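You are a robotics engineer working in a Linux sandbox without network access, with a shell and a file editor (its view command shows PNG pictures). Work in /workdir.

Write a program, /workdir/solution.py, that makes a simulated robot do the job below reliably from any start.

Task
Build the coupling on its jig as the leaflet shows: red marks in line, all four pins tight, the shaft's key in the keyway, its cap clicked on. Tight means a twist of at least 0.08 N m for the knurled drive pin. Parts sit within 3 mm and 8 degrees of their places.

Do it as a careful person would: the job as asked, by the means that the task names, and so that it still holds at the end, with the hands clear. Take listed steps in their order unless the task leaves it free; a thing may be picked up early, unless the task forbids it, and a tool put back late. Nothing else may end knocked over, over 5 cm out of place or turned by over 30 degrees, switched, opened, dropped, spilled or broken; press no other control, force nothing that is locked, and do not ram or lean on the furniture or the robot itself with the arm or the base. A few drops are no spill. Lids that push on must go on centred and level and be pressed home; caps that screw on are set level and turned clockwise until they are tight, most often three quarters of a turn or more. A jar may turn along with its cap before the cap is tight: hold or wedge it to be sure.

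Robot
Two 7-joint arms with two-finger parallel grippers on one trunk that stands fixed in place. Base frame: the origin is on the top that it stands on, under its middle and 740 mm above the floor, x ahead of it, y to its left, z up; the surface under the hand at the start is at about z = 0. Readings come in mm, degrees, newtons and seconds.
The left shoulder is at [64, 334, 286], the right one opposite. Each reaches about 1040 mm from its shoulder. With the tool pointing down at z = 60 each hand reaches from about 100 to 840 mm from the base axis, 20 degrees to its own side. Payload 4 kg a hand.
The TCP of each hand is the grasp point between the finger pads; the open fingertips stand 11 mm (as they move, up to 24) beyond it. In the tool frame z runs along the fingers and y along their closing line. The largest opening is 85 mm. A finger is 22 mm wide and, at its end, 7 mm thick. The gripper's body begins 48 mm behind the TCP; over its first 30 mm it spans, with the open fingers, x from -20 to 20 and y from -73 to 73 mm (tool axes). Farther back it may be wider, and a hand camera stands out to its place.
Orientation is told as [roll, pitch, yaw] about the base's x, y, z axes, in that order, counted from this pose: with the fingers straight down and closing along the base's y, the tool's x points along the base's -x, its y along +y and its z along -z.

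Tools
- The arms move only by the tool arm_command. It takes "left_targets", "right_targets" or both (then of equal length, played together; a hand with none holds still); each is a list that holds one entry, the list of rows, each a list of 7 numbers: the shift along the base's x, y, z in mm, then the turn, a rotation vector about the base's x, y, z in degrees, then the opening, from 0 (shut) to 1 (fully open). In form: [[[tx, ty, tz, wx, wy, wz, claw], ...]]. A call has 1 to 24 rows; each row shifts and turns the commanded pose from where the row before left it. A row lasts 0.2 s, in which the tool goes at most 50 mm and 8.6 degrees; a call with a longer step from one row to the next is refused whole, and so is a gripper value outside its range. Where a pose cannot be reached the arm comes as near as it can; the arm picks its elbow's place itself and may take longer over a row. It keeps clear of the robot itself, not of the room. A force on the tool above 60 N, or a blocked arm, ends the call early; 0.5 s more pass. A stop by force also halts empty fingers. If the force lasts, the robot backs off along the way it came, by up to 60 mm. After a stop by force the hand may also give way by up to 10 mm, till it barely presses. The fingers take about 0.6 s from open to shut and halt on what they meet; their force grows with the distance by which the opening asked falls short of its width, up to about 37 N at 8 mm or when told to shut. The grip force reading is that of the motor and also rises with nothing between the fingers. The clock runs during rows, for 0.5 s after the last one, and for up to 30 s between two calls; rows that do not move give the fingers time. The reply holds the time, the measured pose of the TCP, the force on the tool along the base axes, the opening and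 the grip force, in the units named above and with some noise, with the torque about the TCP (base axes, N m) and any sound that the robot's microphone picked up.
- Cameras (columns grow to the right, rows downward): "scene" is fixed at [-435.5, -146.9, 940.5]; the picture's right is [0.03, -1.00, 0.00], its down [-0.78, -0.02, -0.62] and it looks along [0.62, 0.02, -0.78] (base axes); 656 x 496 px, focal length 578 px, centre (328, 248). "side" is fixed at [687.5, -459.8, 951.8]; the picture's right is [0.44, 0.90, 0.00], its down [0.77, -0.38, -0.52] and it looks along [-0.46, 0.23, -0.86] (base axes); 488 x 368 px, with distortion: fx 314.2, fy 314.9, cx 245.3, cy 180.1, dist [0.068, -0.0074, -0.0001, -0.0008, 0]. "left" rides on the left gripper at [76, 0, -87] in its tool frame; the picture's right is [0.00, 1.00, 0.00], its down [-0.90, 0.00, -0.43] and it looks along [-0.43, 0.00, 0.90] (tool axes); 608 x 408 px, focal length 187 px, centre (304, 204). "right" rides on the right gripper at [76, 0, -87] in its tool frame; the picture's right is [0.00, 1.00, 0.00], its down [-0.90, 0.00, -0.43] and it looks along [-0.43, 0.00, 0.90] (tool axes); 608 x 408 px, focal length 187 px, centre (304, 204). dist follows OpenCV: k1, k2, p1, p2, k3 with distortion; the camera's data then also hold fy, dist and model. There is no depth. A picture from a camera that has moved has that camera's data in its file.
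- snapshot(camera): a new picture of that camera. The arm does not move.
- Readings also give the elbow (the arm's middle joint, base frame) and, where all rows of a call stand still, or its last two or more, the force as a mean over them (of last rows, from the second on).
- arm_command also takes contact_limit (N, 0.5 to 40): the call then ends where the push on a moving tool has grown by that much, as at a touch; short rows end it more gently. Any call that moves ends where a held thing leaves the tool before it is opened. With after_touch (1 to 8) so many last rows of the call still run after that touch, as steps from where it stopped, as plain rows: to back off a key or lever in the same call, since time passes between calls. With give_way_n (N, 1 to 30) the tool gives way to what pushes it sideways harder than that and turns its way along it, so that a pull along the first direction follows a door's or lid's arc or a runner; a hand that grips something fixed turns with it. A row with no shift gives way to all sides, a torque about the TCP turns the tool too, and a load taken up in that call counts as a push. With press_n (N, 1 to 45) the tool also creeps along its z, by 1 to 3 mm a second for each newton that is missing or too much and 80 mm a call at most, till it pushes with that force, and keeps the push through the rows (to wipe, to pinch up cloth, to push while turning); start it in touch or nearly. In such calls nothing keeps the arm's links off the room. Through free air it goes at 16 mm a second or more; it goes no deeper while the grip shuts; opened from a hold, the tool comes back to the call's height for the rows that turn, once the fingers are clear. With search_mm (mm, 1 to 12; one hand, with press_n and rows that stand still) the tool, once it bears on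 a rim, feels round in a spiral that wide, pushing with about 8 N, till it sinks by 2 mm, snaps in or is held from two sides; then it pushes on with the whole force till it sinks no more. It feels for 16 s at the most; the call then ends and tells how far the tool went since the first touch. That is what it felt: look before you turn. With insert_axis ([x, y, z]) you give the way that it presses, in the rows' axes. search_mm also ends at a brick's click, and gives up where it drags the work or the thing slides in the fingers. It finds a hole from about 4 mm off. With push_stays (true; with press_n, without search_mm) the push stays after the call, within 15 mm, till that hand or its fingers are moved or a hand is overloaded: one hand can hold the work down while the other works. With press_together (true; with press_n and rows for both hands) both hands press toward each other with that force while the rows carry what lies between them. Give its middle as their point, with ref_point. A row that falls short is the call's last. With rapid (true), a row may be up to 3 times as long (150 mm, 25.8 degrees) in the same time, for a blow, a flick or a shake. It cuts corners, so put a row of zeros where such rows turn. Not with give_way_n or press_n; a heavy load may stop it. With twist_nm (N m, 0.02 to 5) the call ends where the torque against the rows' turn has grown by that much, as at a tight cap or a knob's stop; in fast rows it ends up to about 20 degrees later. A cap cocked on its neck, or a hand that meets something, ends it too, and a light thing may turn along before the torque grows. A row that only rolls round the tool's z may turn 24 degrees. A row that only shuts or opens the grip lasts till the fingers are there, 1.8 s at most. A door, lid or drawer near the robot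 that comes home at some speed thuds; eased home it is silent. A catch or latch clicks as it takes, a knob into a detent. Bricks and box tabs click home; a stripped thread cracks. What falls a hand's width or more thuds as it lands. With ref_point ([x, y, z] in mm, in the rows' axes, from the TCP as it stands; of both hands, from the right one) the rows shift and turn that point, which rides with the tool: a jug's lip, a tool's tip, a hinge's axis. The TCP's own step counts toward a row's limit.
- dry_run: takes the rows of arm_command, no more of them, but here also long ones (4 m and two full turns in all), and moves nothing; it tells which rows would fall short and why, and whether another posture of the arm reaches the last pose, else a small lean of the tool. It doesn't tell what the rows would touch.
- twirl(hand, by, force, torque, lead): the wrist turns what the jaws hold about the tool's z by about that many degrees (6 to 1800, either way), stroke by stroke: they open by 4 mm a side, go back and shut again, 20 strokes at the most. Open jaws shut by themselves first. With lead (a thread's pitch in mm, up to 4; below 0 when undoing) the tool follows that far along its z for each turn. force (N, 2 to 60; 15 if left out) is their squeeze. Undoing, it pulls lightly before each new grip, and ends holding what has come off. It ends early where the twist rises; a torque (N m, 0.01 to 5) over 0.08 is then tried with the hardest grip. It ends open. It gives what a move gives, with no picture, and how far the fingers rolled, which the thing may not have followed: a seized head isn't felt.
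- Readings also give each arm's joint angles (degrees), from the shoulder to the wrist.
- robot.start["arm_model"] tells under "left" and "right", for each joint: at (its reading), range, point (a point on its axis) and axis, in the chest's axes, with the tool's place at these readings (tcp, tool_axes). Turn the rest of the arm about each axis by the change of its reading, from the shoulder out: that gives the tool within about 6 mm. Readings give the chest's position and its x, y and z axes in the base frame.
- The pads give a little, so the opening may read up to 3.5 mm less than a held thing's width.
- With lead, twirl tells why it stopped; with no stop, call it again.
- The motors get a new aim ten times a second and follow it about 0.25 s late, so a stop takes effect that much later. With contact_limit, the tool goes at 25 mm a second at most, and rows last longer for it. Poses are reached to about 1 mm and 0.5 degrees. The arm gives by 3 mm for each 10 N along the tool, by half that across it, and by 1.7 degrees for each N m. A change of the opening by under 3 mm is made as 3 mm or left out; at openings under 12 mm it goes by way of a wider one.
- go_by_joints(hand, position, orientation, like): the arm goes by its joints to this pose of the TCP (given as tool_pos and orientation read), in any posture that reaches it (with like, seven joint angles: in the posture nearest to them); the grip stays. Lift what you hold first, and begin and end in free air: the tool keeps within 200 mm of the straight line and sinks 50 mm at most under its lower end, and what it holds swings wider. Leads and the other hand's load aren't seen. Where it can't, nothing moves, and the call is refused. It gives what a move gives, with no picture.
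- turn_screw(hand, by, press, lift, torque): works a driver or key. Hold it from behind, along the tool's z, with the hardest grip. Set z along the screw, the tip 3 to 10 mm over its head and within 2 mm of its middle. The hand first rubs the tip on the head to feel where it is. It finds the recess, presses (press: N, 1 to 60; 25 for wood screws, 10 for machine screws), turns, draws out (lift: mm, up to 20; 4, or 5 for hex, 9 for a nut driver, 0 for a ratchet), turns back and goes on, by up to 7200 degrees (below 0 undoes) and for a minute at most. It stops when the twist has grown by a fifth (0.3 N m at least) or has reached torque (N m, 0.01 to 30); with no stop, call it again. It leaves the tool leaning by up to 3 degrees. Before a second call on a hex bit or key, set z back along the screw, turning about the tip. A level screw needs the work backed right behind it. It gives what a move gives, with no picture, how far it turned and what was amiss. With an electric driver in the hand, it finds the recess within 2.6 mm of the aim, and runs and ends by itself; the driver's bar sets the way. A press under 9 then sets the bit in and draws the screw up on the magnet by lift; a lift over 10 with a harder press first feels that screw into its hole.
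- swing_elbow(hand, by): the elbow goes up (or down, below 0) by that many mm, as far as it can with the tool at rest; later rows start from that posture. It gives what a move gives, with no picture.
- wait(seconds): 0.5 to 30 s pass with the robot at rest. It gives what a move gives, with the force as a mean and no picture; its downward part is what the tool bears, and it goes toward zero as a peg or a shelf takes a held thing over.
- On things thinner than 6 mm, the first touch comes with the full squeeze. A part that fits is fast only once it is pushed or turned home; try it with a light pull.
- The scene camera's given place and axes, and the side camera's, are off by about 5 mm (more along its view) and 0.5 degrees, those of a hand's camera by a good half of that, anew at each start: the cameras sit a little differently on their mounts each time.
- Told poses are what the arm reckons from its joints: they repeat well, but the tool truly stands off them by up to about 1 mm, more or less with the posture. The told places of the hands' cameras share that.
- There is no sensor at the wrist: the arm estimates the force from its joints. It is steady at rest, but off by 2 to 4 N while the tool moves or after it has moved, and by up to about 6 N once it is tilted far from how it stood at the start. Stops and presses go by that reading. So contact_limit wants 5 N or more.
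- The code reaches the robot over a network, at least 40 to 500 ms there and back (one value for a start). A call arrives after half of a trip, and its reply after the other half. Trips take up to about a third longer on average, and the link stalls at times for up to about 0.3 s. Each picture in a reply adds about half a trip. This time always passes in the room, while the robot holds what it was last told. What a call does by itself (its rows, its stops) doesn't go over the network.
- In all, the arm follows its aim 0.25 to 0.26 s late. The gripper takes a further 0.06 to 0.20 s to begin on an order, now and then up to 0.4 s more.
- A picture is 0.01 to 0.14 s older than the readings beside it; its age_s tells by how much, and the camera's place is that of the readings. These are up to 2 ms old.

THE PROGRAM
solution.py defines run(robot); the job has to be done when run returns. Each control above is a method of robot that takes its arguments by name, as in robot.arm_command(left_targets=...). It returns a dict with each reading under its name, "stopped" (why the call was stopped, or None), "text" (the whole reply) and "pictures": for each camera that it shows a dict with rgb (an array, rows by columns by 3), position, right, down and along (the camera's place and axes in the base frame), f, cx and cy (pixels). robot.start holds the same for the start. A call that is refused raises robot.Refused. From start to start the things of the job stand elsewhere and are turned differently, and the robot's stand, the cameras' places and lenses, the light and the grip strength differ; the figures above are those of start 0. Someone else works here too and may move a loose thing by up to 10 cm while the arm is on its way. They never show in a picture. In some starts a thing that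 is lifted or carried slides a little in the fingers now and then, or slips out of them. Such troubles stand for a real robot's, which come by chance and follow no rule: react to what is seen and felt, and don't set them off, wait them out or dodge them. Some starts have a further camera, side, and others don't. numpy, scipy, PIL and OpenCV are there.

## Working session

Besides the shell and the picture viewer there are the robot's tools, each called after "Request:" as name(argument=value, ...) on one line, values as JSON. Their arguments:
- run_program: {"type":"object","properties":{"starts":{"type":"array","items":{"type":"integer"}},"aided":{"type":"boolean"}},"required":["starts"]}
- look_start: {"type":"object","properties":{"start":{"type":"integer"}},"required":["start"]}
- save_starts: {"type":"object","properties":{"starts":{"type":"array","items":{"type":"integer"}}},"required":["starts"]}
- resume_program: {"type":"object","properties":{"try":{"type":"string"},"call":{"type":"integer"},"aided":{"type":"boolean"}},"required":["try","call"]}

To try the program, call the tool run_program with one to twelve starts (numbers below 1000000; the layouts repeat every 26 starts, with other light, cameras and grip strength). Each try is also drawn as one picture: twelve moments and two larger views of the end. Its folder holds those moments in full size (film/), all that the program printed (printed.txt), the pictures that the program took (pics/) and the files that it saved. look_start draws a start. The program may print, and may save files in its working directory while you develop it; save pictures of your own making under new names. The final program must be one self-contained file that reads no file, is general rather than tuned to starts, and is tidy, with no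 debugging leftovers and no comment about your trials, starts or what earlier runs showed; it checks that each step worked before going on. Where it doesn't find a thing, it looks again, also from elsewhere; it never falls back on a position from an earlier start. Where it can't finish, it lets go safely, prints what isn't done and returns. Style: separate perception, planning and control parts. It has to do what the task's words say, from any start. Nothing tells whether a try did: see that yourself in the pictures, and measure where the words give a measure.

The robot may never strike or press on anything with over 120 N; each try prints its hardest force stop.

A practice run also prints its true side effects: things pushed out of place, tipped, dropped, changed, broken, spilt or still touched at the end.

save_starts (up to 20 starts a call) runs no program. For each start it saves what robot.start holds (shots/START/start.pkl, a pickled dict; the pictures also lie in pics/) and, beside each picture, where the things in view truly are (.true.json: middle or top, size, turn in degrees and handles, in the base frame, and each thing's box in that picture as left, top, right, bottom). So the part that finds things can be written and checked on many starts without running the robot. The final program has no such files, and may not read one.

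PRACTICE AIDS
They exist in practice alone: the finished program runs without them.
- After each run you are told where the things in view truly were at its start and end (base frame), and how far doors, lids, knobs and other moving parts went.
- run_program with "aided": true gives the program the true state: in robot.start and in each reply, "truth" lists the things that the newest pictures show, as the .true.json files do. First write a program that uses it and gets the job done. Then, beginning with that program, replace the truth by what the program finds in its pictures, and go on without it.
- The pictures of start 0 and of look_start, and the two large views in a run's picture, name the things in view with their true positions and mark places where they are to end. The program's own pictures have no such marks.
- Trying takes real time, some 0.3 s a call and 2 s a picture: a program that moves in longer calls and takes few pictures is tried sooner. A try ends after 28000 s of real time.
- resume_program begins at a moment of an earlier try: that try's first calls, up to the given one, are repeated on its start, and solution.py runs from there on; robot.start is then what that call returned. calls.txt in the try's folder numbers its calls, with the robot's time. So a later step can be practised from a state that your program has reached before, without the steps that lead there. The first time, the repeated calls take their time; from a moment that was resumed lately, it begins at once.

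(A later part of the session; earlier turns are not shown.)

```bash
cd /workdir && cat src/30_vision.py src/35_edges.py
```

```text
# ======================================================================================
# Perception
# ======================================================================================

def ramp(values, zero, one):
    return np.clip((values - zero) / (one - zero), 0.0, 1.0)


def sample(image, pixels):
    pixels = np.asarray(pixels, np.float32)
    return cv2.remap(image, pixels[..., 0], pixels[..., 1], cv2.INTER_LINEAR, borderMode=cv2.BORDER_CONSTANT)


class View:
    """One picture with its camera, what the robot and the leaflet hide of it, and its colours by class."""

    FAR = 5000.0

    def __init__(self, name, picture, robot_spheres):
        self.name = name
        self.told = make_pose(picture["position"], unit([picture[k] for k in ("right", "down", "along")]).T)
        self.pose = self.told
        self.lens = np.array([[picture["f"], 0, picture["cx"] - 0.5],
                              [0, picture.get("fy", picture["f"]), picture["cy"] - 0.5], [0, 0, 1]])
        rgb = np.ascontiguousarray(picture["rgb"][..., :3])
        if "dist" in picture:
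            rgb = cv2.undistort(rgb, self.lens, np.array(picture["dist"], float))
        self.rgb = cv2.GaussianBlur(rgb.astype(np.float32), (0, 0), 0.6)
        self.size = rgb.shape[1::-1]
        self.open_range = np.full(rgb.shape[:2], self.FAR, np.float32)  # how far each pixel sees before something hides it
        self.hide_spheres(robot_spheres)
        self.colours = self._classify()

    def project(self, points, pose=None):
        pose = self.pose if pose is None else pose
        local = (points - pose[:3, 3]) @ pose[:3, :3] @ self.lens.T
        return local[..., :2] / np.maximum(local[..., 2:], 1.0)

    def rays(self, stride):
        columns, rows = np.meshgrid(*[np.arange(0, n, stride) + (stride - 1) / 2 for n in self.size])
        pixels = np.stack([columns, rows, np.ones_like(rows)], -1)
        return unit(pixels @ np.linalg.inv(self.lens).T @ self.pose[:3, :3].T).astype(np.float32)

    def hide_spheres(self, spheres):
        toward = spheres[:, :3] - self.pose[:3, 3]
        distance = np.linalg.norm(toward, axis=1)
        radius = spheres[:, 3] + 2.0 + 0.008 * distance
        outside = distance > radius + 20.0
        edge = np.sqrt(1.0 - (radius[outside] / distance[outside]) ** 2)
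        hidden = self.rays(4) @ unit(toward[outside]).T.astype(np.float32) > edge
        self._hide(np.where(hidden, np.float32(distance - radius)[outside], np.float32(self.FAR)).min(-1, initial=self.FAR))

    def hide_block(self, block):
        slopes = self.rays(4) @ block.normals.T
        ranges = (block.offsets - block.normals @ self.pose[:3, 3]) / np.where(np.abs(slopes) < 1e-6, 1e-6, slopes)
        enter, leave = np.where(slopes < 0, ranges, 0.0).max(-1), np.where(slopes < 0, self.FAR, ranges).min(-1)
        self._hide(np.where(enter < leave, enter, self.FAR))

    def _hide(self, ranges):
        ranges = cv2.resize(np.float32(ranges), self.size, interpolation=cv2.INTER_NEAREST)
        self.open_range = np.minimum(self.open_range, cv2.erode(ranges, np.ones((3, 3))))
        self.visible = np.float32(self.open_range >= self.FAR)

    def shows(self, points):
        """Whether points (n x 3 or m x n x 3) are in the picture with nothing known to hide them."""
        pixels = np.round(self.project(points))
        ranges = sample(self.open_range, pixels.reshape(-1, *pixels.shape[-2:])).reshape(pixels.shape[:-1])
        return ranges > np.linalg.norm(points - self.pose[:3, 3], axis=-1)

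    def _classify(self):
        """Soft colour classes, taken relative to the blue bench so that the light drops out."""
        log = np.log(self.rgb + 6.0)
        blue, light = log[..., 2] - log[..., 0], log.mean(-1)
        likely = (light > np.log(60.0)) & (log[..., 2] - log[..., 1] > 0.06) & (self.visible > 0)
        if likely.sum() < 500:
            likely = self.visible >= 0
        level = np.percentile(blue[likely], 80)
        for _ in range(3):
            level = np.median(blue[likely & (np.abs(blue - level) < 0.07)])
        log = log - np.median(log[likely & (np.abs(blue - level) < 0.07)], axis=0)
        warm, red, light = log[..., 0] - log[..., 2], log[..., 0] - log[..., 1], log.mean(-1)
        bench = ramp(warm, 0.21, 0.11) * ramp(red, -0.22, -0.12) * ramp(light, -1.15, -0.85) * ramp(light, 0.6, 0.4)
        plain = (1.0 - bench) * ramp(warm, 0.85, 0.6)
        pure_red = ramp(red - 0.62 * warm, -0.03, 0.1)
        return {"bench": bench,
                "shade": ramp(light, 0.0, -1.0),
                "dark": plain * ramp(light, 0.0, -0.35),
                "black": plain * ramp(light, -0.25, -0.6),
                "pale": plain * ramp(light, -0.5, -0.15),
                "orange": ramp(warm, 0.6, 1.0) * (1.0 - pure_red),
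                "red": ramp(red, 0.4, 0.7) * pure_red}


class TopView:
    """Several pictures fused into maps of a part of the bench, one for each height and colour."""

    def __init__(self, views, centre, half_size, step):
        self.views, self.step = views, step
        self.count = (2 * np.asarray(half_size, float) / step * np.ones(2)).astype(int) + 1
        self.corner = np.asarray(centre[:2], float) - (self.count - 1) / 2 * step
        self.cells = np.dstack([*np.meshgrid(*[c + step * np.arange(n) for c, n in zip(self.corner, self.count)]),
                                np.zeros(self.count[::-1])])
        self.weights = [view.visible * cv2.resize(np.maximum(-view.rays(8)[..., 2], 0.0) ** 4, view.size)
                        for view in views]
        self.layers = {}

    def layer(self, height, colour):
        """How much each cell shows that colour ("not ..." turns it round); 0 where nothing sees it."""
        if (height, colour) not in self.layers:
            total, seen = 0.0, 1e-4
            for view, weight in zip(self.views, self.weights):
                shade = view.colours[colour.removeprefix("not ")]
                shade = 1.0 - shade if colour.startswith("not ") else shade
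                plane = np.array([[self.step, 0, 0], [0, self.step, 0], [*self.corner, height] - view.pose[:3, 3]])
                both = cv2.warpPerspective(np.dstack([shade * weight, weight]).astype(np.float32),
                                           view.lens @ view.pose[:3, :3].T @ plane.T, tuple(self.count),
                                           flags=cv2.INTER_LINEAR | cv2.WARP_INVERSE_MAP)
                sharpness = (view.lens[0, 0] / max(view.pose[2, 3] - height, 60.0)) ** 2
                total, seen = total + sharpness * both[..., 0], seen + sharpness * both[..., 1]
            self.layers[height, colour] = (total / seen).astype(np.float32)
        return self.layers[height, colour]

    def match(self, pattern, yaws=(0.0,)):
        """Best score and yaw in each cell for a pattern: groups of (points, colour, weight)."""
        pad = int(max(np.linalg.norm(points[:, :2], axis=1).max() for points, _, _ in pattern) / self.step) + 2
        padded = {(z, colour): np.pad(self.layer(z, colour), pad)
                  for points, colour, _ in pattern for z in set(points[:, 2])}
        columns, rows = self.count
        best, best_yaw = np.zeros((rows, columns), np.float32), np.zeros((rows, columns))
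        for yaw in yaws:
            score = np.ones((rows, columns), np.float32)
            for points, colour, weight in pattern:
                offsets = np.round((points @ spin(2, yaw).T)[:, :2] / self.step).astype(int) + pad
                share = sum(padded[z, colour][j:j + rows, i:i + columns] for (i, j), z in zip(offsets, points[:, 2]))
                score *= (share / len(points)) ** weight
            best_yaw[score > best] = yaw
            best = np.maximum(best, score)
        return best, best_yaw

    def peak(self, score, yaw):
        """The best cell of a match, as (score, place, yaw)."""
        smooth = cv2.GaussianBlur(score, (0, 0), 1.0)
        index = np.unravel_index(np.argmax((smooth + score) * (score > 0)), score.shape)
        return float(score[index]), self.cells[index].copy(), float(yaw[index])


def search(views, pattern, centre, half_size, steps):
    """Coarse to fine search for one turnable thing; steps are (mm, degrees). Gives score and pose."""
    yaw, spread = 0.0, 180.0
    for step, yaw_step in steps:
        top = TopView(views, centre, half_size, step)
        score, centre, yaw = top.peak(*top.match(pattern, yaw + np.arange(-spread, spread, yaw_step)))
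        half_size, spread = 3 * step + max(np.abs(p[:, :2]).max() for p, _, _ in pattern), 1.5 * yaw_step
    return score, upright(centre, yaw)


def box_top(box, inset):
    x, y, length, width, height = box
    return grid(x + np.array([-1, 1]) * (length / 2 - inset), y + np.linspace(-1, 1, 6) * (width / 2 - inset), [height])


def box_surroundings(box, distance):
    x, y, length, width, _ = box
    ends = grid([x], y + np.array([-1, 1]) * (width / 2 + distance), [0])
    return np.vstack([ends, grid(x + np.array([-1, 1]) * (length / 2 + distance),
                                 y + np.linspace(-0.5, 0.5, 4) * width, [0])])


def find_jig(views):
    """The fixed flange on its dark plate between the two racks."""
    pattern = [(np.vstack([circle(53, JIG_TOP, 16), circle(23, JIG_TOP, 6)]), "pale", 1.0),
               (circle(72, JIG_TOP, 16), "not pale", 1.0),
               (box_top(JIG_PLATE, 8), "not bench", 0.5),
               (np.vstack([box_top(rack, 8) for rack in RACKS]), "dark", 1.0),
               (np.vstack([box_surroundings(box, 14) for box in (JIG_PLATE, *RACKS)]), "bench", 1.0)]
    return search(views, pattern, (300, 0), (650, 800), [(8, 4), (2, 1)])


def leaflet_face(across, rise):
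    _, depth, height = LEAFLET
    points = grid([0], across, rise)
    points[:, 0] = depth / 2 - points[:, 2] * depth / height
    return points


def find_leaflet(views, jig):
    """The white card that leans back from the jig."""
    half, depth = LEAFLET[0] / 2, LEAFLET[1]
    across = np.linspace(8 - half, half - 8, 9)
    pattern = [(leaflet_face(across, [8]), "pale", 1.0),
               (leaflet_face([8 - half, half - 8], [8, 40, 80, 130]), "pale", 1.0),
               (leaflet_face(across, [130, 250]), "pale", 0.5),
               (grid([depth / 2 + 10], across, [0]), "bench", 1.0),
               (leaflet_face([-10 - half, half + 10], [0, 8, 40]), "bench", 1.0)]
    return search(views, pattern, apply(jig, [(-280, 0, 0)])[0], 560, [(6, 3), (2, 1)])


def find_back_wall(views, jig):
    """How far behind the jig the bench ends."""
    top = TopView(views, apply(jig, [(-300, 0, 0)])[0], 800, 6)
    behind = -(top.cells - jig[:3, 3]) @ jig[:3, 0]
    beside = np.abs((top.cells - jig[:3, 3]) @ jig[:3, 1])
    cells = behind[(top.layer(0.0, "bench") > 0.4) & (beside < 600) & (behind > 0)]
    counts, edges = np.histogram(cells, np.arange(0, 900, 12))
    return float(edges[np.argmax(counts < 8)])



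def outline(kind, eye):
    """Points and tangents, in the thing's frame, of the rims and silhouettes that an eye sees of it."""
    points, tangents = [], []
    rims = [(r - kind.bevel, z, 0, 0) for r, z0, z1 in kind.profile for z in (z0 + kind.chamfer, z1 - kind.chamfer)]
    for radius, z, x, y in rims + list(kind.mouths):
        count = int(np.clip(3 * radius, 20, 110))
        points.append(circle(radius, z, count, (x, y)))
        tangents.append(np.cross(UP, circle(1.0, 0.0, count)))
    distance = np.hypot(*eye[:2])
    for radius, z0, z1 in kind.profile:
        if distance > radius + 1.0:
            feet = (radius - kind.bevel / 2) * direction(azimuth_of(eye) + np.degrees(np.arccos(radius / distance)) * np.array([-1, 1]))
            seen_length = (z1 - z0) * distance / np.hypot(distance, eye[2] - (z0 + z1) / 2)
            heights = np.linspace(z0, z1, int(min(seen_length / 2.0, 9.0)) + 2)[1:-1]
            points.append((feet[:, None] + heights[:, None] * UP).reshape(-1, 3))
            tangents.append(np.broadcast_to(UP, points[-1].shape))
    points, tangents = np.vstack(points), np.vstack(tangents)
    rays = sight_lines(points, eye)
    seen = np.ones(len(points), bool)
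    for radius, z0, z1 in kind.profile:
        within = np.hypot(rays[..., 0], rays[..., 1]) < radius - kind.bevel - 0.1
        seen &= ~(within & (np.abs(rays[..., 2] - (z0 + z1) / 2) < (z1 - z0) / 2 - kind.chamfer - 0.05)).any(-1)
    return points[seen], tangents[seen]


def sight_lines(points, eye):
    return points[:, None] + np.geomspace(0.4, 110.0, 30)[:, None] * unit(eye - points)[:, None]


class Edges:
    """The edges that a thing should show in one view, and where the picture has them."""

    def __init__(self, view, kind, pose, solids):
        self.view = view
        eye = view.pose[:3, 3]
        points, tangents = outline(kind, apply(np.linalg.inv(pose), [eye])[0])
        places = apply(pose, points)
        seen = view.shows(places)
        for solid in solids:
            seen &= (solid.gap(sight_lines(places, eye)[:, 16:]) > 0).all(-1)
        self.points = points[seen]
        along = view.project(apply(pose, self.points + 0.1 * tangents[seen])) - self.pixels(pose)
        self.normals = unit(along)[:, ::-1] * [1, -1]
        self.found, self.weights = self.pixels(pose), np.zeros(len(self.points))

    def pixels(self, pose, camera=None):
        return self.view.project(apply(pose, self.points), camera)

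    def _contrast(self, pixels):
        ahead, behind = (cv2.remap(self.view.rgb, *np.moveaxis(np.float32(pixels + half * self.normals), -1, 0),
                                   cv2.INTER_CUBIC) for half in (0.5, -0.5))
        return np.linalg.norm(ahead - behind, axis=-1)

    def strength(self, poses):
        """For each pose, how much contrast the picture has across the edges."""
        return np.tanh(self._contrast(self.pixels(poses)) / 30.0).sum(-1)

    def measure(self, pose, reach):
        """Finds the strongest edge within so many pixels of each point."""
        offsets = np.arange(-reach, reach + 0.01, 0.125)
        pixels = self.pixels(pose) + offsets[:, None, None] * self.normals
        contrast = self._contrast(pixels)
        best = contrast.argmax(0)
        self.found = pixels[best, np.arange(len(best))]
        self.weights = np.clip(contrast.max(0) / 30.0, 0.0, 1.0) * (best > 0) * (best < len(offsets) - 1)

    def misses(self, pose, camera=None):
        return ((self.pixels(pose, camera) - self.found) * self.normals).sum(-1) * self.weights


def slid(pose, moves, frame):
    """The pose shifted and turned by each move (x, y, yaw) in the xy plane of a frame."""
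    moves = np.asarray(moves, float)
    return frame @ upright(moves * [1, 1, 0], moves[..., 2]) @ np.linalg.inv(frame) @ pose


def offset_pose(numbers):
    """The pose for a shift (mm) and a rotation vector (degrees)."""
    return make_pose(numbers[..., :3], Rotation.from_rotvec(numbers[..., 3:6], degrees=True).as_matrix())


def edges_in(views, kind, pose, solids):
    return [edges for edges in (Edges(view, kind, pose, solids) for view in views) if len(edges.points) > 10]


def polish(views, kind, pose, solids, frame, freedoms, reaches=(2.0, 1.5, 1.25), stiffness=0.01):
    """Moves a thing by some of a frame's six freedoms until its edges lie on the nearest ones in the pictures.

    Gives the share of them that do, and the pose."""
    def moved(numbers):
        return frame @ offset_pose(numbers @ np.eye(6)[freedoms]) @ np.linalg.inv(frame) @ pose

    for reach in reaches:
        edges = edges_in(views, kind, pose, solids)
        if not edges:
            return 0.0, pose
        for e in edges:
            e.measure(pose, reach)
        pose = moved(least_squares(lambda n: np.concatenate([e.misses(moved(n)) for e in edges] + [stiffness * n]),
                                   np.zeros(len(freedoms)), loss="cauchy", f_scale=0.4, ftol=1e-4).x)
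    return np.concatenate([(np.abs(e.misses(pose)) < 0.5) & (e.weights > 0.3) for e in edges]).mean(), pose


def fit_edges(views, kind, pose, solids, spread=4.0, turn=0.0, frame=None):
    """Searches a plane, the level one unless a frame is given, for the place where a thing's edges show."""
    frame = upright(Part(kind, pose).middle) if frame is None else frame
    edges = edges_in(views, kind, pose, solids)
    if not edges:
        return 0.0, pose
    shifts = np.linspace(-spread, spread, 2 * int(spread) + 1)
    poses = slid(pose, grid(shifts, shifts, np.linspace(-turn, turn, 2 * int(turn / 2.5) + 1)), frame)
    pose = poses[np.argmax(sum(e.strength(poses) for e in edges))]
    return polish(views, kind, pose, solids, frame, [0, 1, 5] if turn else [0, 1])


CAMERA_DOUBT = np.array([0.02, 0.02, 0.02, 0.4, 0.4, 0.4])  # pixels of misfit for each mm and degree


def calibrate_camera(views, jig):
    """How a hand camera sits off its told place, from views of the jig. Gives that, the jig and the misfit."""
    pivot = upright(jig[:3, 3])
    poses = [fit_edges([view], JIG, jig, [], 18.0, 3.0)[1] for view in views]
    numbers = np.zeros(9)
    for reach in (1.5, 2.0, 1.5):
        edges = [Edges(view, JIG, pose, []) for view, pose in zip(views, poses)]
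        edges = [(e, pose) for e, pose in zip(edges, poses) if len(e.points) > 10]
        for e, pose in edges:
            e.measure(pose, reach)

        def misses(n):
            return np.concatenate([e.misses(slid(jig, n[6:], pivot), e.view.told @ offset_pose(n)) for e, _ in edges]
                                  + [np.tile(n[:6] * CAMERA_DOUBT, 100)])

        for scale in (3.0, 0.4):
            numbers = least_squares(misses, numbers, loss="cauchy", f_scale=scale).x
        poses = [slid(jig, numbers[6:], pivot)] * len(views)
        for view in views:
            view.pose = view.told @ offset_pose(numbers)
    matched = (np.abs(misses(numbers)[:-600]) < 0.6) & (np.concatenate([e.weights for e, _ in edges]) > 0.3)
    return offset_pose(numbers), poses[0], matched.mean()
```

```bash
cd /workdir && cat src/36_parts.py src/37_strays.py src/40_arm.py
```

```text
def part_pattern(kind):
    """What a loose part looks like from above, about its middle; x points to its mark or along a pin to its head."""
    top = kind.length
    if kind is PIN:
        return [(grid([10, 15, 20, 26], [-4.5, 0, 4.5], [10]), "dark", 1.0),
                (grid([-26, -21, -16, -11], [0], [12]), "pale", 1.0),
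                (np.vstack([grid([10, 18, 26], [-15, 15], [5]), grid([37], [-4, 4], [5])]), "bench", 1.0),
                (np.vstack([grid([-24, -16, -8], [-11, 11], [9]), [(-38, 0, 9)]]), "not pale", 1.0)]
    around = (circle(kind.radius + 9, 4, 16), "bench", 0.5)
    if kind is FLANGE:
        return [(np.vstack([circle(55, 12, 20), circle(31, 12, 10)]), "pale", 1.0), (circle(68, 6, 20), "bench", 1.0),
                (grid([36, 42, 48, 54], [0], [12]), "red", 0.3)]
    colour, radii = kind.colours[0], {BUSH: [8.5], SPACER: [14, 18], CAP: [4, 9]}.get(kind, [2, 7])
    return [(np.vstack([circle(r, top, 12) for r in radii]), colour, 1.5),
            (circle(kind.radius + 5, top, 16), "not " + colour, 1.5), around]


def resting_pose(kind, middle, yaw):
    """The usual pose of a loose part on the bench: a pin lies, the others stand."""
    return lying_pose(PIN, (*middle[:2], PIN.radius), yaw) if kind is PIN else upright((*middle[:2], 0.0), yaw)


def find_parts(views, station, centre, half_size, step, kinds=KINDS, least=0.3):
    """The loose parts that the views show in a part of the bench, as (score, part), the surest first."""
    top = TopView(views, centre, half_size, step)
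    local = apply(np.linalg.inv(station.jig), top.cells.reshape(-1, 3)).reshape(top.cells.shape)
    free = (np.hypot(local[..., 0], local[..., 1]) > FLANGE_RADIUS) & (local[..., 0] > STOCK_DEPTH - 80 - station.wall)
    for x, y, length, width, _ in RACKS:
        free &= (np.abs(local[..., 0] - x) > length / 2) | (np.abs(local[..., 1] - y) > width / 2)
    found = []
    for kind in kinds:
        score, yaw = top.match(part_pattern(kind), np.arange(0, 360, 7.5) if kind in (PIN, FLANGE) else [0.0])
        score *= free
        for _ in range(kind.count + 3):
            value, place, turn = top.peak(score, yaw)
            if value > least:
                found.append((value, Part(kind, resting_pose(kind, place, turn))))
            score[np.linalg.norm(top.cells - place, axis=-1) < 1.5 * kind.radius + 4] = 0
    kept = []
    for value, part in sorted(found, key=lambda pair: -pair[0]):
        if not any(overlap(part, other) for _, other in kept):
            kept.append((value, part))
    return kept


def overlap(part, other):
    a, b = (np.array([p.point(z)[:2] for z in np.linspace(6, p.kind.length - 6, 6)]) for p in (part, other))
    return np.linalg.norm(a[:, None] - b, axis=-1).min() < 0.7 * (part.kind.radius + other.kind.radius)


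def best_views(views, point, count):
    """The views that show a point largest."""
    def size(view):
        toward = point - view.pose[:3, 3]
        return view.shows(point + circle(8.0, 0.0, 6)).all() * view.lens[0, 0] * -toward[2] / (toward @ toward)

    return [view for view in sorted(views, key=size, reverse=True)[:count] if size(view) > 0]


def refine_part(views, part, solids):
    """Sets a loose part's place and turn on the level by its edges; gives the share of them that the views bear out."""
    turn = 5.0 if part.kind is FLANGE or part.lying else 0.0
    share, part.pose = fit_edges(views, part.kind, part.pose, solids, 4.0, turn)
    return share


def find_key(views, shaft, solids):
    """Which way the shaft's black key points. Gives how plainly it shows, and the shaft's pose turned to it."""
    heights = np.arange(5.0, 24.0, 3.0)
    key = np.vstack([grid([12.2], [-1.5, 0.0, 1.5], heights), grid([10.8], [-1.8, 1.8], heights)])
    beside = np.vstack([10.3 * direction(a) + z * UP for a in (-42.0, -32.0, 32.0, 42.0) for z in heights])
    turns = np.arange(0.0, 360.0, 1.0)
    poses = shaft @ upright((0, 0, 0), turns)
    total, weight = np.zeros(len(turns)), np.zeros(len(turns))
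    for view in views:
        eye = view.pose[:3, 3]
        toward = apply(np.linalg.inv(poses), [eye])[:, 0]
        facing = ramp(unit(toward[:, :2])[:, 0], -0.1, 0.7) * np.hypot(*unit(toward[0])[:2])
        inside, outside = (sample(view.colours["shade"], view.project(apply(poses, p))).mean(-1) for p in (key, beside))
        middle = apply(poses, [(12.0, 0.0, 14.0)])
        facing *= view.shows(middle[:, 0])
        facing *= least_gap(solids, sight_lines(middle[:, 0], eye)[:, 16:], np.zeros(14)) > 0
        total, weight = total + facing * (inside - outside), weight + facing
    score = total / (weight + 0.15)
    best = np.argmax(score)
    near = np.arange(best - 20, best + 21)
    crest = np.maximum(score[near % 360] - 0.6 * score[best], 0.0) + 1e-9
    return score[best], shaft @ upright((0, 0, 0), np.average(near, weights=crest))


def list_parts(views, station, wanted):
    """The likeliest loose parts on the whole bench, as many of each kind as are wanted."""
    rated = []
    for score, part in find_parts(views, station, station.jig[:3, 3], 680, 2.0, [k for k in KINDS if wanted[k]], 0.25):
        share = refine_part(best_views(views, part.middle, 3), part, [])
        if share > 0.25 and score * share > 0.1:
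            rated.append((score * share, part))
    rated.sort(key=lambda pair: -pair[0])
    return [part for kind in KINDS for part in [p for _, p in rated if p.kind is kind][:wanted[kind]]]


class ColourVolume:
    """For each point of a box, how well all the views that see it agree on a colour there."""

    STEP = 2.0

    def __init__(self, views, colours, solids, centre, half_size):
        self.half_counts = np.ceil(np.asarray(half_size) / (3 * self.STEP)).astype(int) * 3 + 1
        self.corner, shape = centre - self.STEP * self.half_counts, tuple(2 * self.half_counts + 1)
        points = self.corner + self.STEP * np.indices(shape).reshape(3, shape[0], -1).transpose(1, 2, 0)
        coarse = points.reshape(*shape, 3)[1::3, 1::3, 1::3]
        doubt, seen = dict.fromkeys(colours, 0.0), 0.0
        for view in views:
            lines = sight_lines(coarse.reshape(-1, 3), view.pose[:3, 3])[:, 14::2]
            free = np.reshape(least_gap(solids, lines, np.zeros(lines.shape[1]), 1.0) > 0, coarse.shape[:3])
            free = np.kron(free, np.ones((3, 3, 3))).reshape(points.shape[:2]) * view.shows(points)
            pixels, seen = view.project(points), seen + free
            for colour in doubt:
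                doubt[colour] = doubt[colour] + free * (1.0 - sample(view.colours[colour], pixels)) ** 2
        self.values = {colour: np.float32(np.exp(-2.0 * d) * (1.0 - 0.6 ** (seen + 1))).reshape(shape) for colour, d in doubt.items()}

    def at(self, colour, points):
        return map_coordinates(self.values[colour], np.moveaxis(points - self.corner, -1, 0) / self.STEP, order=1)

    def best_shift(self, probes, reach):
        """Where, within reach of the box's middle, weighted points fit best: as (score, place)."""
        low = self.half_counts - np.int32(np.asarray(reach) / self.STEP)
        size = 2 * (self.half_counts - low) + 1
        total = np.zeros(size, np.float32)
        for colour, points, weight in probes:
            for i, j, k in low + np.round(points / self.STEP).astype(int):
                total += weight * self.values[colour][i:i + size[0], j:j + size[1], k:k + size[2]]
        return total.max(), self.corner + self.STEP * (low + np.unravel_index(total.argmax(), size))


def colour_probes(kind):
    """Points about a part's middle as (colour, points, weight): those in it count for, those round it against."""
    probes = []
    for (radius, z0, z1), colour in zip(kind.profile, kind.colours):
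        heights = np.linspace(z0 + 1.5, z1 - 1.5, int((z1 - z0) / 12) + 2)
        count = 8 if radius < 15.0 else 14
        inside = np.vstack([circle(max(radius - 2.0, 0.6 * radius), z, count) for z in heights])
        outside = np.vstack([circle(radius + 3.5, z, count) for z in heights]
                            + [circle(0.7 * radius, z, count) for z in (z0 - 3.5, z1 + 3.5) if not 0 < z < kind.length])
        share = (z1 - z0) / kind.length
        probes += [(colour, points - kind.length / 2 * UP, sign * share / len(points)) for points, sign in ((inside, 1), (outside, -1))]
    return probes


def fit_stray(views, kind, place, reach, solids):
    """A part that may lie any way within reach (x, y, z) of a place. Gives how sure that is, and the part."""
    probes, random = colour_probes(kind), np.random.default_rng(0)
    volume = ColourVolume(views, set(kind.colours), solids, place, np.add(reach, np.hypot(kind.radius, kind.length / 2) + 6.0))
    guesses = []
    for rise in range(90, -1 if kind.reversible else -91, -15):
        for heading in np.linspace(0, 360, max(1, round(24 * np.cos(np.radians(rise)))), endpoint=False):
            axes = lying_pose(kind, place, heading, rise)[:3, :3]
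            score, middle = volume.best_shift([(c, points @ axes.T, w) for c, points, w in probes], reach)
            guesses.append((score, make_pose(middle, axes)))
    distinct = []
    for _, frame in sorted(guesses, key=lambda guess: -guess[0]):
        if all(frame[:3, 2] @ f[:3, 2] < 0.9 or np.linalg.norm(frame[:3, 3] - f[:3, 3]) > 10.0 for f in distinct):
            distinct.append(frame)

    def colour_score(frames):
        return sum(w * volume.at(c, apply(frames, points)).sum(-1) for c, points, w in probes)

    rated = []
    for frame in distinct[:8]:
        for size in (1.0, 0.6, 0.3):
            frames = frame @ offset_pose(size * random.normal(0, 1, (300, 6)) * [1.5, 1.5, 1.5, 5.0, 5.0, 0.0])
            frame = frames[np.argmax(colour_score(frames))]
        part = Part(kind, frame @ upright(-kind.length / 2 * UP))
        for guess in [part] if kind.reversible or len(kind.profile) > 1 else [part, part.reversed()]:
            share = polish_stray(views, guess, solids)
            rated.append((share * np.sqrt(max(colour_score(guess.pose @ upright(kind.length / 2 * UP)), 0.01)), guess))
    sureness, part = max(rated, key=lambda pair: pair[0])
    return sureness, part.reversed() if kind.reversible and part.tilt > 90.0 else part


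def polish_stray(views, part, solids):
    """Sets a part's whole pose by its edges; gives the share of them that the views bear out."""
    kind = part.kind
    if kind is FLANGE:
        turns = part.pose @ upright((0, 0, 0), np.arange(0.0, 360.0, 3.0))
        marks = apply(turns, grid([36, 42, 48, 54], [0], [FLANGE_PLATE]))
        part.pose = turns[np.argmax(sum(sample(view.colours["red"], view.project(marks)).sum(-1) for view in views))]
    frame = part.pose @ upright(kind.length / 2 * UP)
    share, part.pose = polish(views, kind, part.pose, solids, frame, list(range(6 if kind is FLANGE else 5)), (2.5, 2.0, 1.25))
    return share

# ======================================================================================
# Planning: the robot's shape and kinematics, obstacles, paths and grasps
# ======================================================================================

FINGER_HALF_WIDTH = 11.0
FULL_OPENING = 85.0


def fingertip_reach(opening):
    """How far the fingertips stand beyond the TCP; the fingers ride on parallel links."""
    return np.sqrt(56.8 ** 2 - (opening / 2 - 5.5) ** 2) - 32.2


def hand_spheres(opening):
    """Spheres (x, y, z, radius) in the tool frame that cover the hand and the wrist."""
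    tip, jaw = fingertip_reach(opening), opening / 2
    spheres = [(0, 0, -112, 40), (0, 0, -150, 41), (0, 0, -190, 39), (0, 0, -230, 39), (0, 0, -270, 44),
               (84, 0, -103, 24), (55, 0, -118, 12), (-45, 0, -92, 20), (-45, 0, -117, 20)]
    for s in (-1, 1):
        spheres += [(x, s * (jaw + y), tip - 1, 1) for x in (-10, -3.5, 3.5, 10) for y in (1, 6)]
        spheres += [(x, s * (jaw + 3.5), tip - back, 3.8) for x in (-7.5, 0, 7.5) for back in (5, 12, 19)]
        spheres += [(x, s * (jaw + 5.5), tip - back, 5.5) for x in (-5.5, 5.5) for back in (27, 35)]
        spheres += [(0, s * (jaw + 16), tip - 52, 15), (0, s * (jaw / 2 + 36), tip / 2 - 62, 17),
                    (0, s * 55, -75, 19), (0, s * 18, -70, 22), (62, s * 24, -152, 26)]
    return np.array(spheres, float)


class Block:
    """A convex obstacle, given by its faces as (outward normal, offset) in the frame of a pose."""

    def __init__(self, pose, faces, margin):
        faces = np.array(faces, float)
        self.normals = faces[:, :3] @ pose[:3, :3].T
        self.offsets = faces[:, 3] + self.normals @ pose[:3, 3] + margin

    @classmethod
    def box(cls, pose, length, width, height, margin):
        return cls(pose, [(1, 0, 0, length / 2), (-1, 0, 0, length / 2), (0, 1, 0, width / 2),
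                          (0, -1, 0, width / 2), (0, 0, 1, height)], margin)

    def gap(self, points):
        return (points @ self.normals.T - self.offsets).max(-1)


class Post:
    """An upright cylinder."""

    def __init__(self, centre, radius, top, margin):
        self.centre, self.radius, self.top = np.array(centre[:2], float), radius + margin, top + margin

    def gap(self, points):
        side = np.hypot(points[..., 0] - self.centre[0], points[..., 1] - self.centre[1]) - self.radius
        above = points[..., 2] - self.top
        return np.where((side > 0) & (above > 0), np.hypot(side, above), np.maximum(side, above))


def segment_gap(points, a, b):
    along = b - a
    t = ((points - a) * along).sum(-1) / np.maximum((along * along).sum(-1), 1e-9)
    return np.linalg.norm(points - a - np.clip(t, 0, 1)[..., None] * along, axis=-1)


class Rod:
    """A cylinder with round ends."""

    def __init__(self, a, b, radius, margin):
        self.a, self.b, self.radius = np.array(a, float), np.array(b, float), radius + margin

    def gap(self, points):
        return segment_gap(points, self.a, self.b) - self.radius


def each_gap(solids, centres, radii, cap):
    """For each solid its smallest gap, up to the cap, to each set of spheres (... x n x 3)."""
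    gaps = np.full((len(solids), *centres.shape[:-2]), float(cap))
    middle = centres.mean(-2)
    extent = (np.linalg.norm(centres - middle[..., None, :], axis=-1) + radii).max(-1)
    for gap, solid in zip(gaps, solids):
        near = solid.gap(middle) - extent < cap
        if near.any():
            gap[near] = np.minimum(cap, (solid.gap(centres[near]) - radii).min(-1))
    return gaps


def least_gap(solids, centres, radii, cap=40.0):
    return each_gap(solids, centres, radii, cap).min(0, initial=cap)


FLOOR = Block(np.eye(4), [(0, 0, 1, 0)], 0.5)
HEADROOM = Block(np.eye(4), [(0, 0, 1, SHAFT.length)], 4.0)  # no loose part stands higher
SELF_MARGIN = 15.0
MAST = [Post((0, 0), 52, 50, 8.0),
        Block.box(upright((-12, 0, 0)), 190, 68, 114, SELF_MARGIN),
        Rod((0, 0, 110), (-150, 0, 680), 24, SELF_MARGIN),
        Rod((-150, 0, 700), (-150, 0, 900), 100, SELF_MARGIN)]


class ArmModel:
    """Kinematics and rough shape of one arm; all methods take many postures at once."""

    JOINT_AXES = (2, 1, 2, 1, 2, 1, 2)
    # Links as (joints before it, both ends as (sideways, up) in the stretched arm, radius).
    LINKS = ((0, (0, 0), (0, 200), 47), (1, (-22, 286), (32, 286), 50), (2, (32, 300), (12, 470), 46),
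             (3, (12, 470), (32, 690), 46), (3, (-22, 706), (32, 706), 50), (4, (-20, 720), (0, 880), 42),
             (5, (0, 880), (-15, 1010), 37), (5, (-20, 1021), (20, 1021), 40))

    def __init__(self, start, side):
        model = start["arm_model"][side]
        chest = make_pose(start["chest position"], np.array(start["chest axes"], float).T)
        carry, self.points, self.signs = chest, [], []
        for axis, point, at, index in zip(model["axis"], model["point"], model["at"], self.JOINT_AXES):
            self.points.append(apply(carry, [point])[0])
            self.signs.append(np.sign((carry[:3, :3] @ axis)[index]))
            back = Rotation.from_rotvec(-at * unit(axis), degrees=True).as_matrix()
            carry = carry @ make_pose(point - back @ point, back)
        self.points, self.signs = np.array(self.points), np.array(self.signs)
        self.tool = carry @ make_pose(model["tcp"], np.array(model["tool_axes"], float).T)
        self.tool[:3, :3] = np.round(self.tool[:3, :3])
        self.low, self.high = np.array(model["range"], float).T
        self.base = np.array([*self.points[0, :2], 0.0])
        self.shoulder = self.base + UP * self.points[1, 2]
        self.upper, self.fore, self.hand = np.diff([*self.points[[1, 3, 5], 2], self.tool[2, 3]])
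        outward = np.sign(self.points[2, 1] - self.points[0, 1])
        self.link_ends = np.array([[self.base + (0, outward * y, z) for y, z in ends] for _, *ends, _ in self.LINKS])
        self.link_radii = np.array([link[3] for link in self.LINKS], float)

    def frames(self, joints):
        """How each link, from the base out, is moved from its place in the stretched arm."""
        frames = [np.broadcast_to(np.eye(4), joints.shape[:-1] + (4, 4))]
        for k, index in enumerate(self.JOINT_AXES):
            turn = spin(index, self.signs[k] * joints[..., k])
            frames.append(frames[-1] @ make_pose(self.points[k] - turn @ self.points[k], turn))
        return frames

    def forward(self, joints):
        return self.frames(joints)[-1] @ self.tool

    def links(self, frames):
        return np.stack([apply(frames[link[0]], ends) for link, ends in zip(self.LINKS, self.link_ends)], -3)

    def joint_room(self, joints):
        return np.minimum(joints - self.low, self.high - joints).min(-1)

    def inverse(self, poses, swivel, shoulder_flip, wrist_flip):
        """Joint angles for tool poses with the elbow swung by swivel, and whether they reach them."""
        aim = poses[..., :3, 3] - self.hand * poses[..., :3, 2]
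        for _ in range(4):
            joints = self._inverse_without_offsets(aim, poses[..., :3, :3], swivel, shoulder_flip, wrist_flip)
            miss = poses[..., :3, 3] - self.forward(joints)[..., :3, 3]
            aim = aim + miss
        return joints, np.linalg.norm(miss, axis=-1) < 1.5

    def _inverse_without_offsets(self, wrist, axes, swivel, shoulder_flip, wrist_flip):
        span = np.linalg.norm(wrist - self.shoulder, axis=-1, keepdims=True)
        out = (wrist - self.shoulder) / span
        span = np.clip(span, self.upper - self.fore + 1, self.upper + self.fore - 1)
        along = (self.upper ** 2 - self.fore ** 2 + span ** 2) / (2 * span)
        high = unit(UP - out * out[..., 2:])
        swivel = np.radians(swivel)[..., None]
        upper = along * out + np.sqrt(self.upper ** 2 - along ** 2) * (
            np.cos(swivel) * high + np.sin(swivel) * np.cross(out, high))
        fore = unit(span * out - upper)
        a1 = azimuth_of(upper) + 180.0 * shoulder_flip
        a2 = np.degrees(np.arccos(np.clip(upper[..., 2] / self.upper, -1, 1))) * (1 - 2 * shoulder_flip)
        frame = spin(2, a1) @ spin(1, a2)
        local = np.einsum("...ji,...j->...i", frame, fore)
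        a3, a4 = azimuth_of(local), np.degrees(np.arccos(np.clip(local[..., 2], -1, 1)))
        rest = np.swapaxes(frame @ spin(2, a3) @ spin(1, a4), -1, -2) @ axes @ self.tool[:3, :3].T
        a5 = azimuth_of(rest[..., 2]) + 180.0 * wrist_flip
        a6 = np.degrees(np.arccos(np.clip(rest[..., 2, 2], -1, 1))) * (1 - 2 * wrist_flip)
        a7 = np.degrees(np.arctan2(rest[..., 2, 1], -rest[..., 2, 0])) + 180.0 * wrist_flip
        return wrap(np.stack([a1, a2, a3, a4, a5, a6, a7], -1) * self.signs)

    def follow(self, joints, poses):
        """The postures that the arm passes as its tool goes to the poses with least joint motion."""
        for _ in range(5):
            frames = self.frames(joints)
            tool = frames[-1] @ self.tool
            axes = np.stack([s * f[..., :3, i] for f, i, s in zip(frames, self.JOINT_AXES, self.signs)], -2)
            pivots = np.stack([apply(f, [p])[..., 0, :] for f, p in zip(frames, self.points)], -2)
            jacobian = np.concatenate([np.cross(axes, tool[..., None, :3, 3] - pivots) / 300.0, axes], -1)
            turn = 0.5 * np.cross(tool[..., :3, :3], poses[..., :3, :3], axis=-2).sum(-1)
            miss = np.concatenate([(poses[..., :3, 3] - tool[..., :3, 3]) / 300.0, turn], -1)
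            normal = np.swapaxes(jacobian, -1, -2) @ jacobian + 1e-4 * np.eye(6)
            joints = joints + np.degrees(jacobian @ np.linalg.solve(normal, miss[..., None]))[..., 0]
        return joints, np.linalg.norm(miss, axis=-1) < 0.003
```

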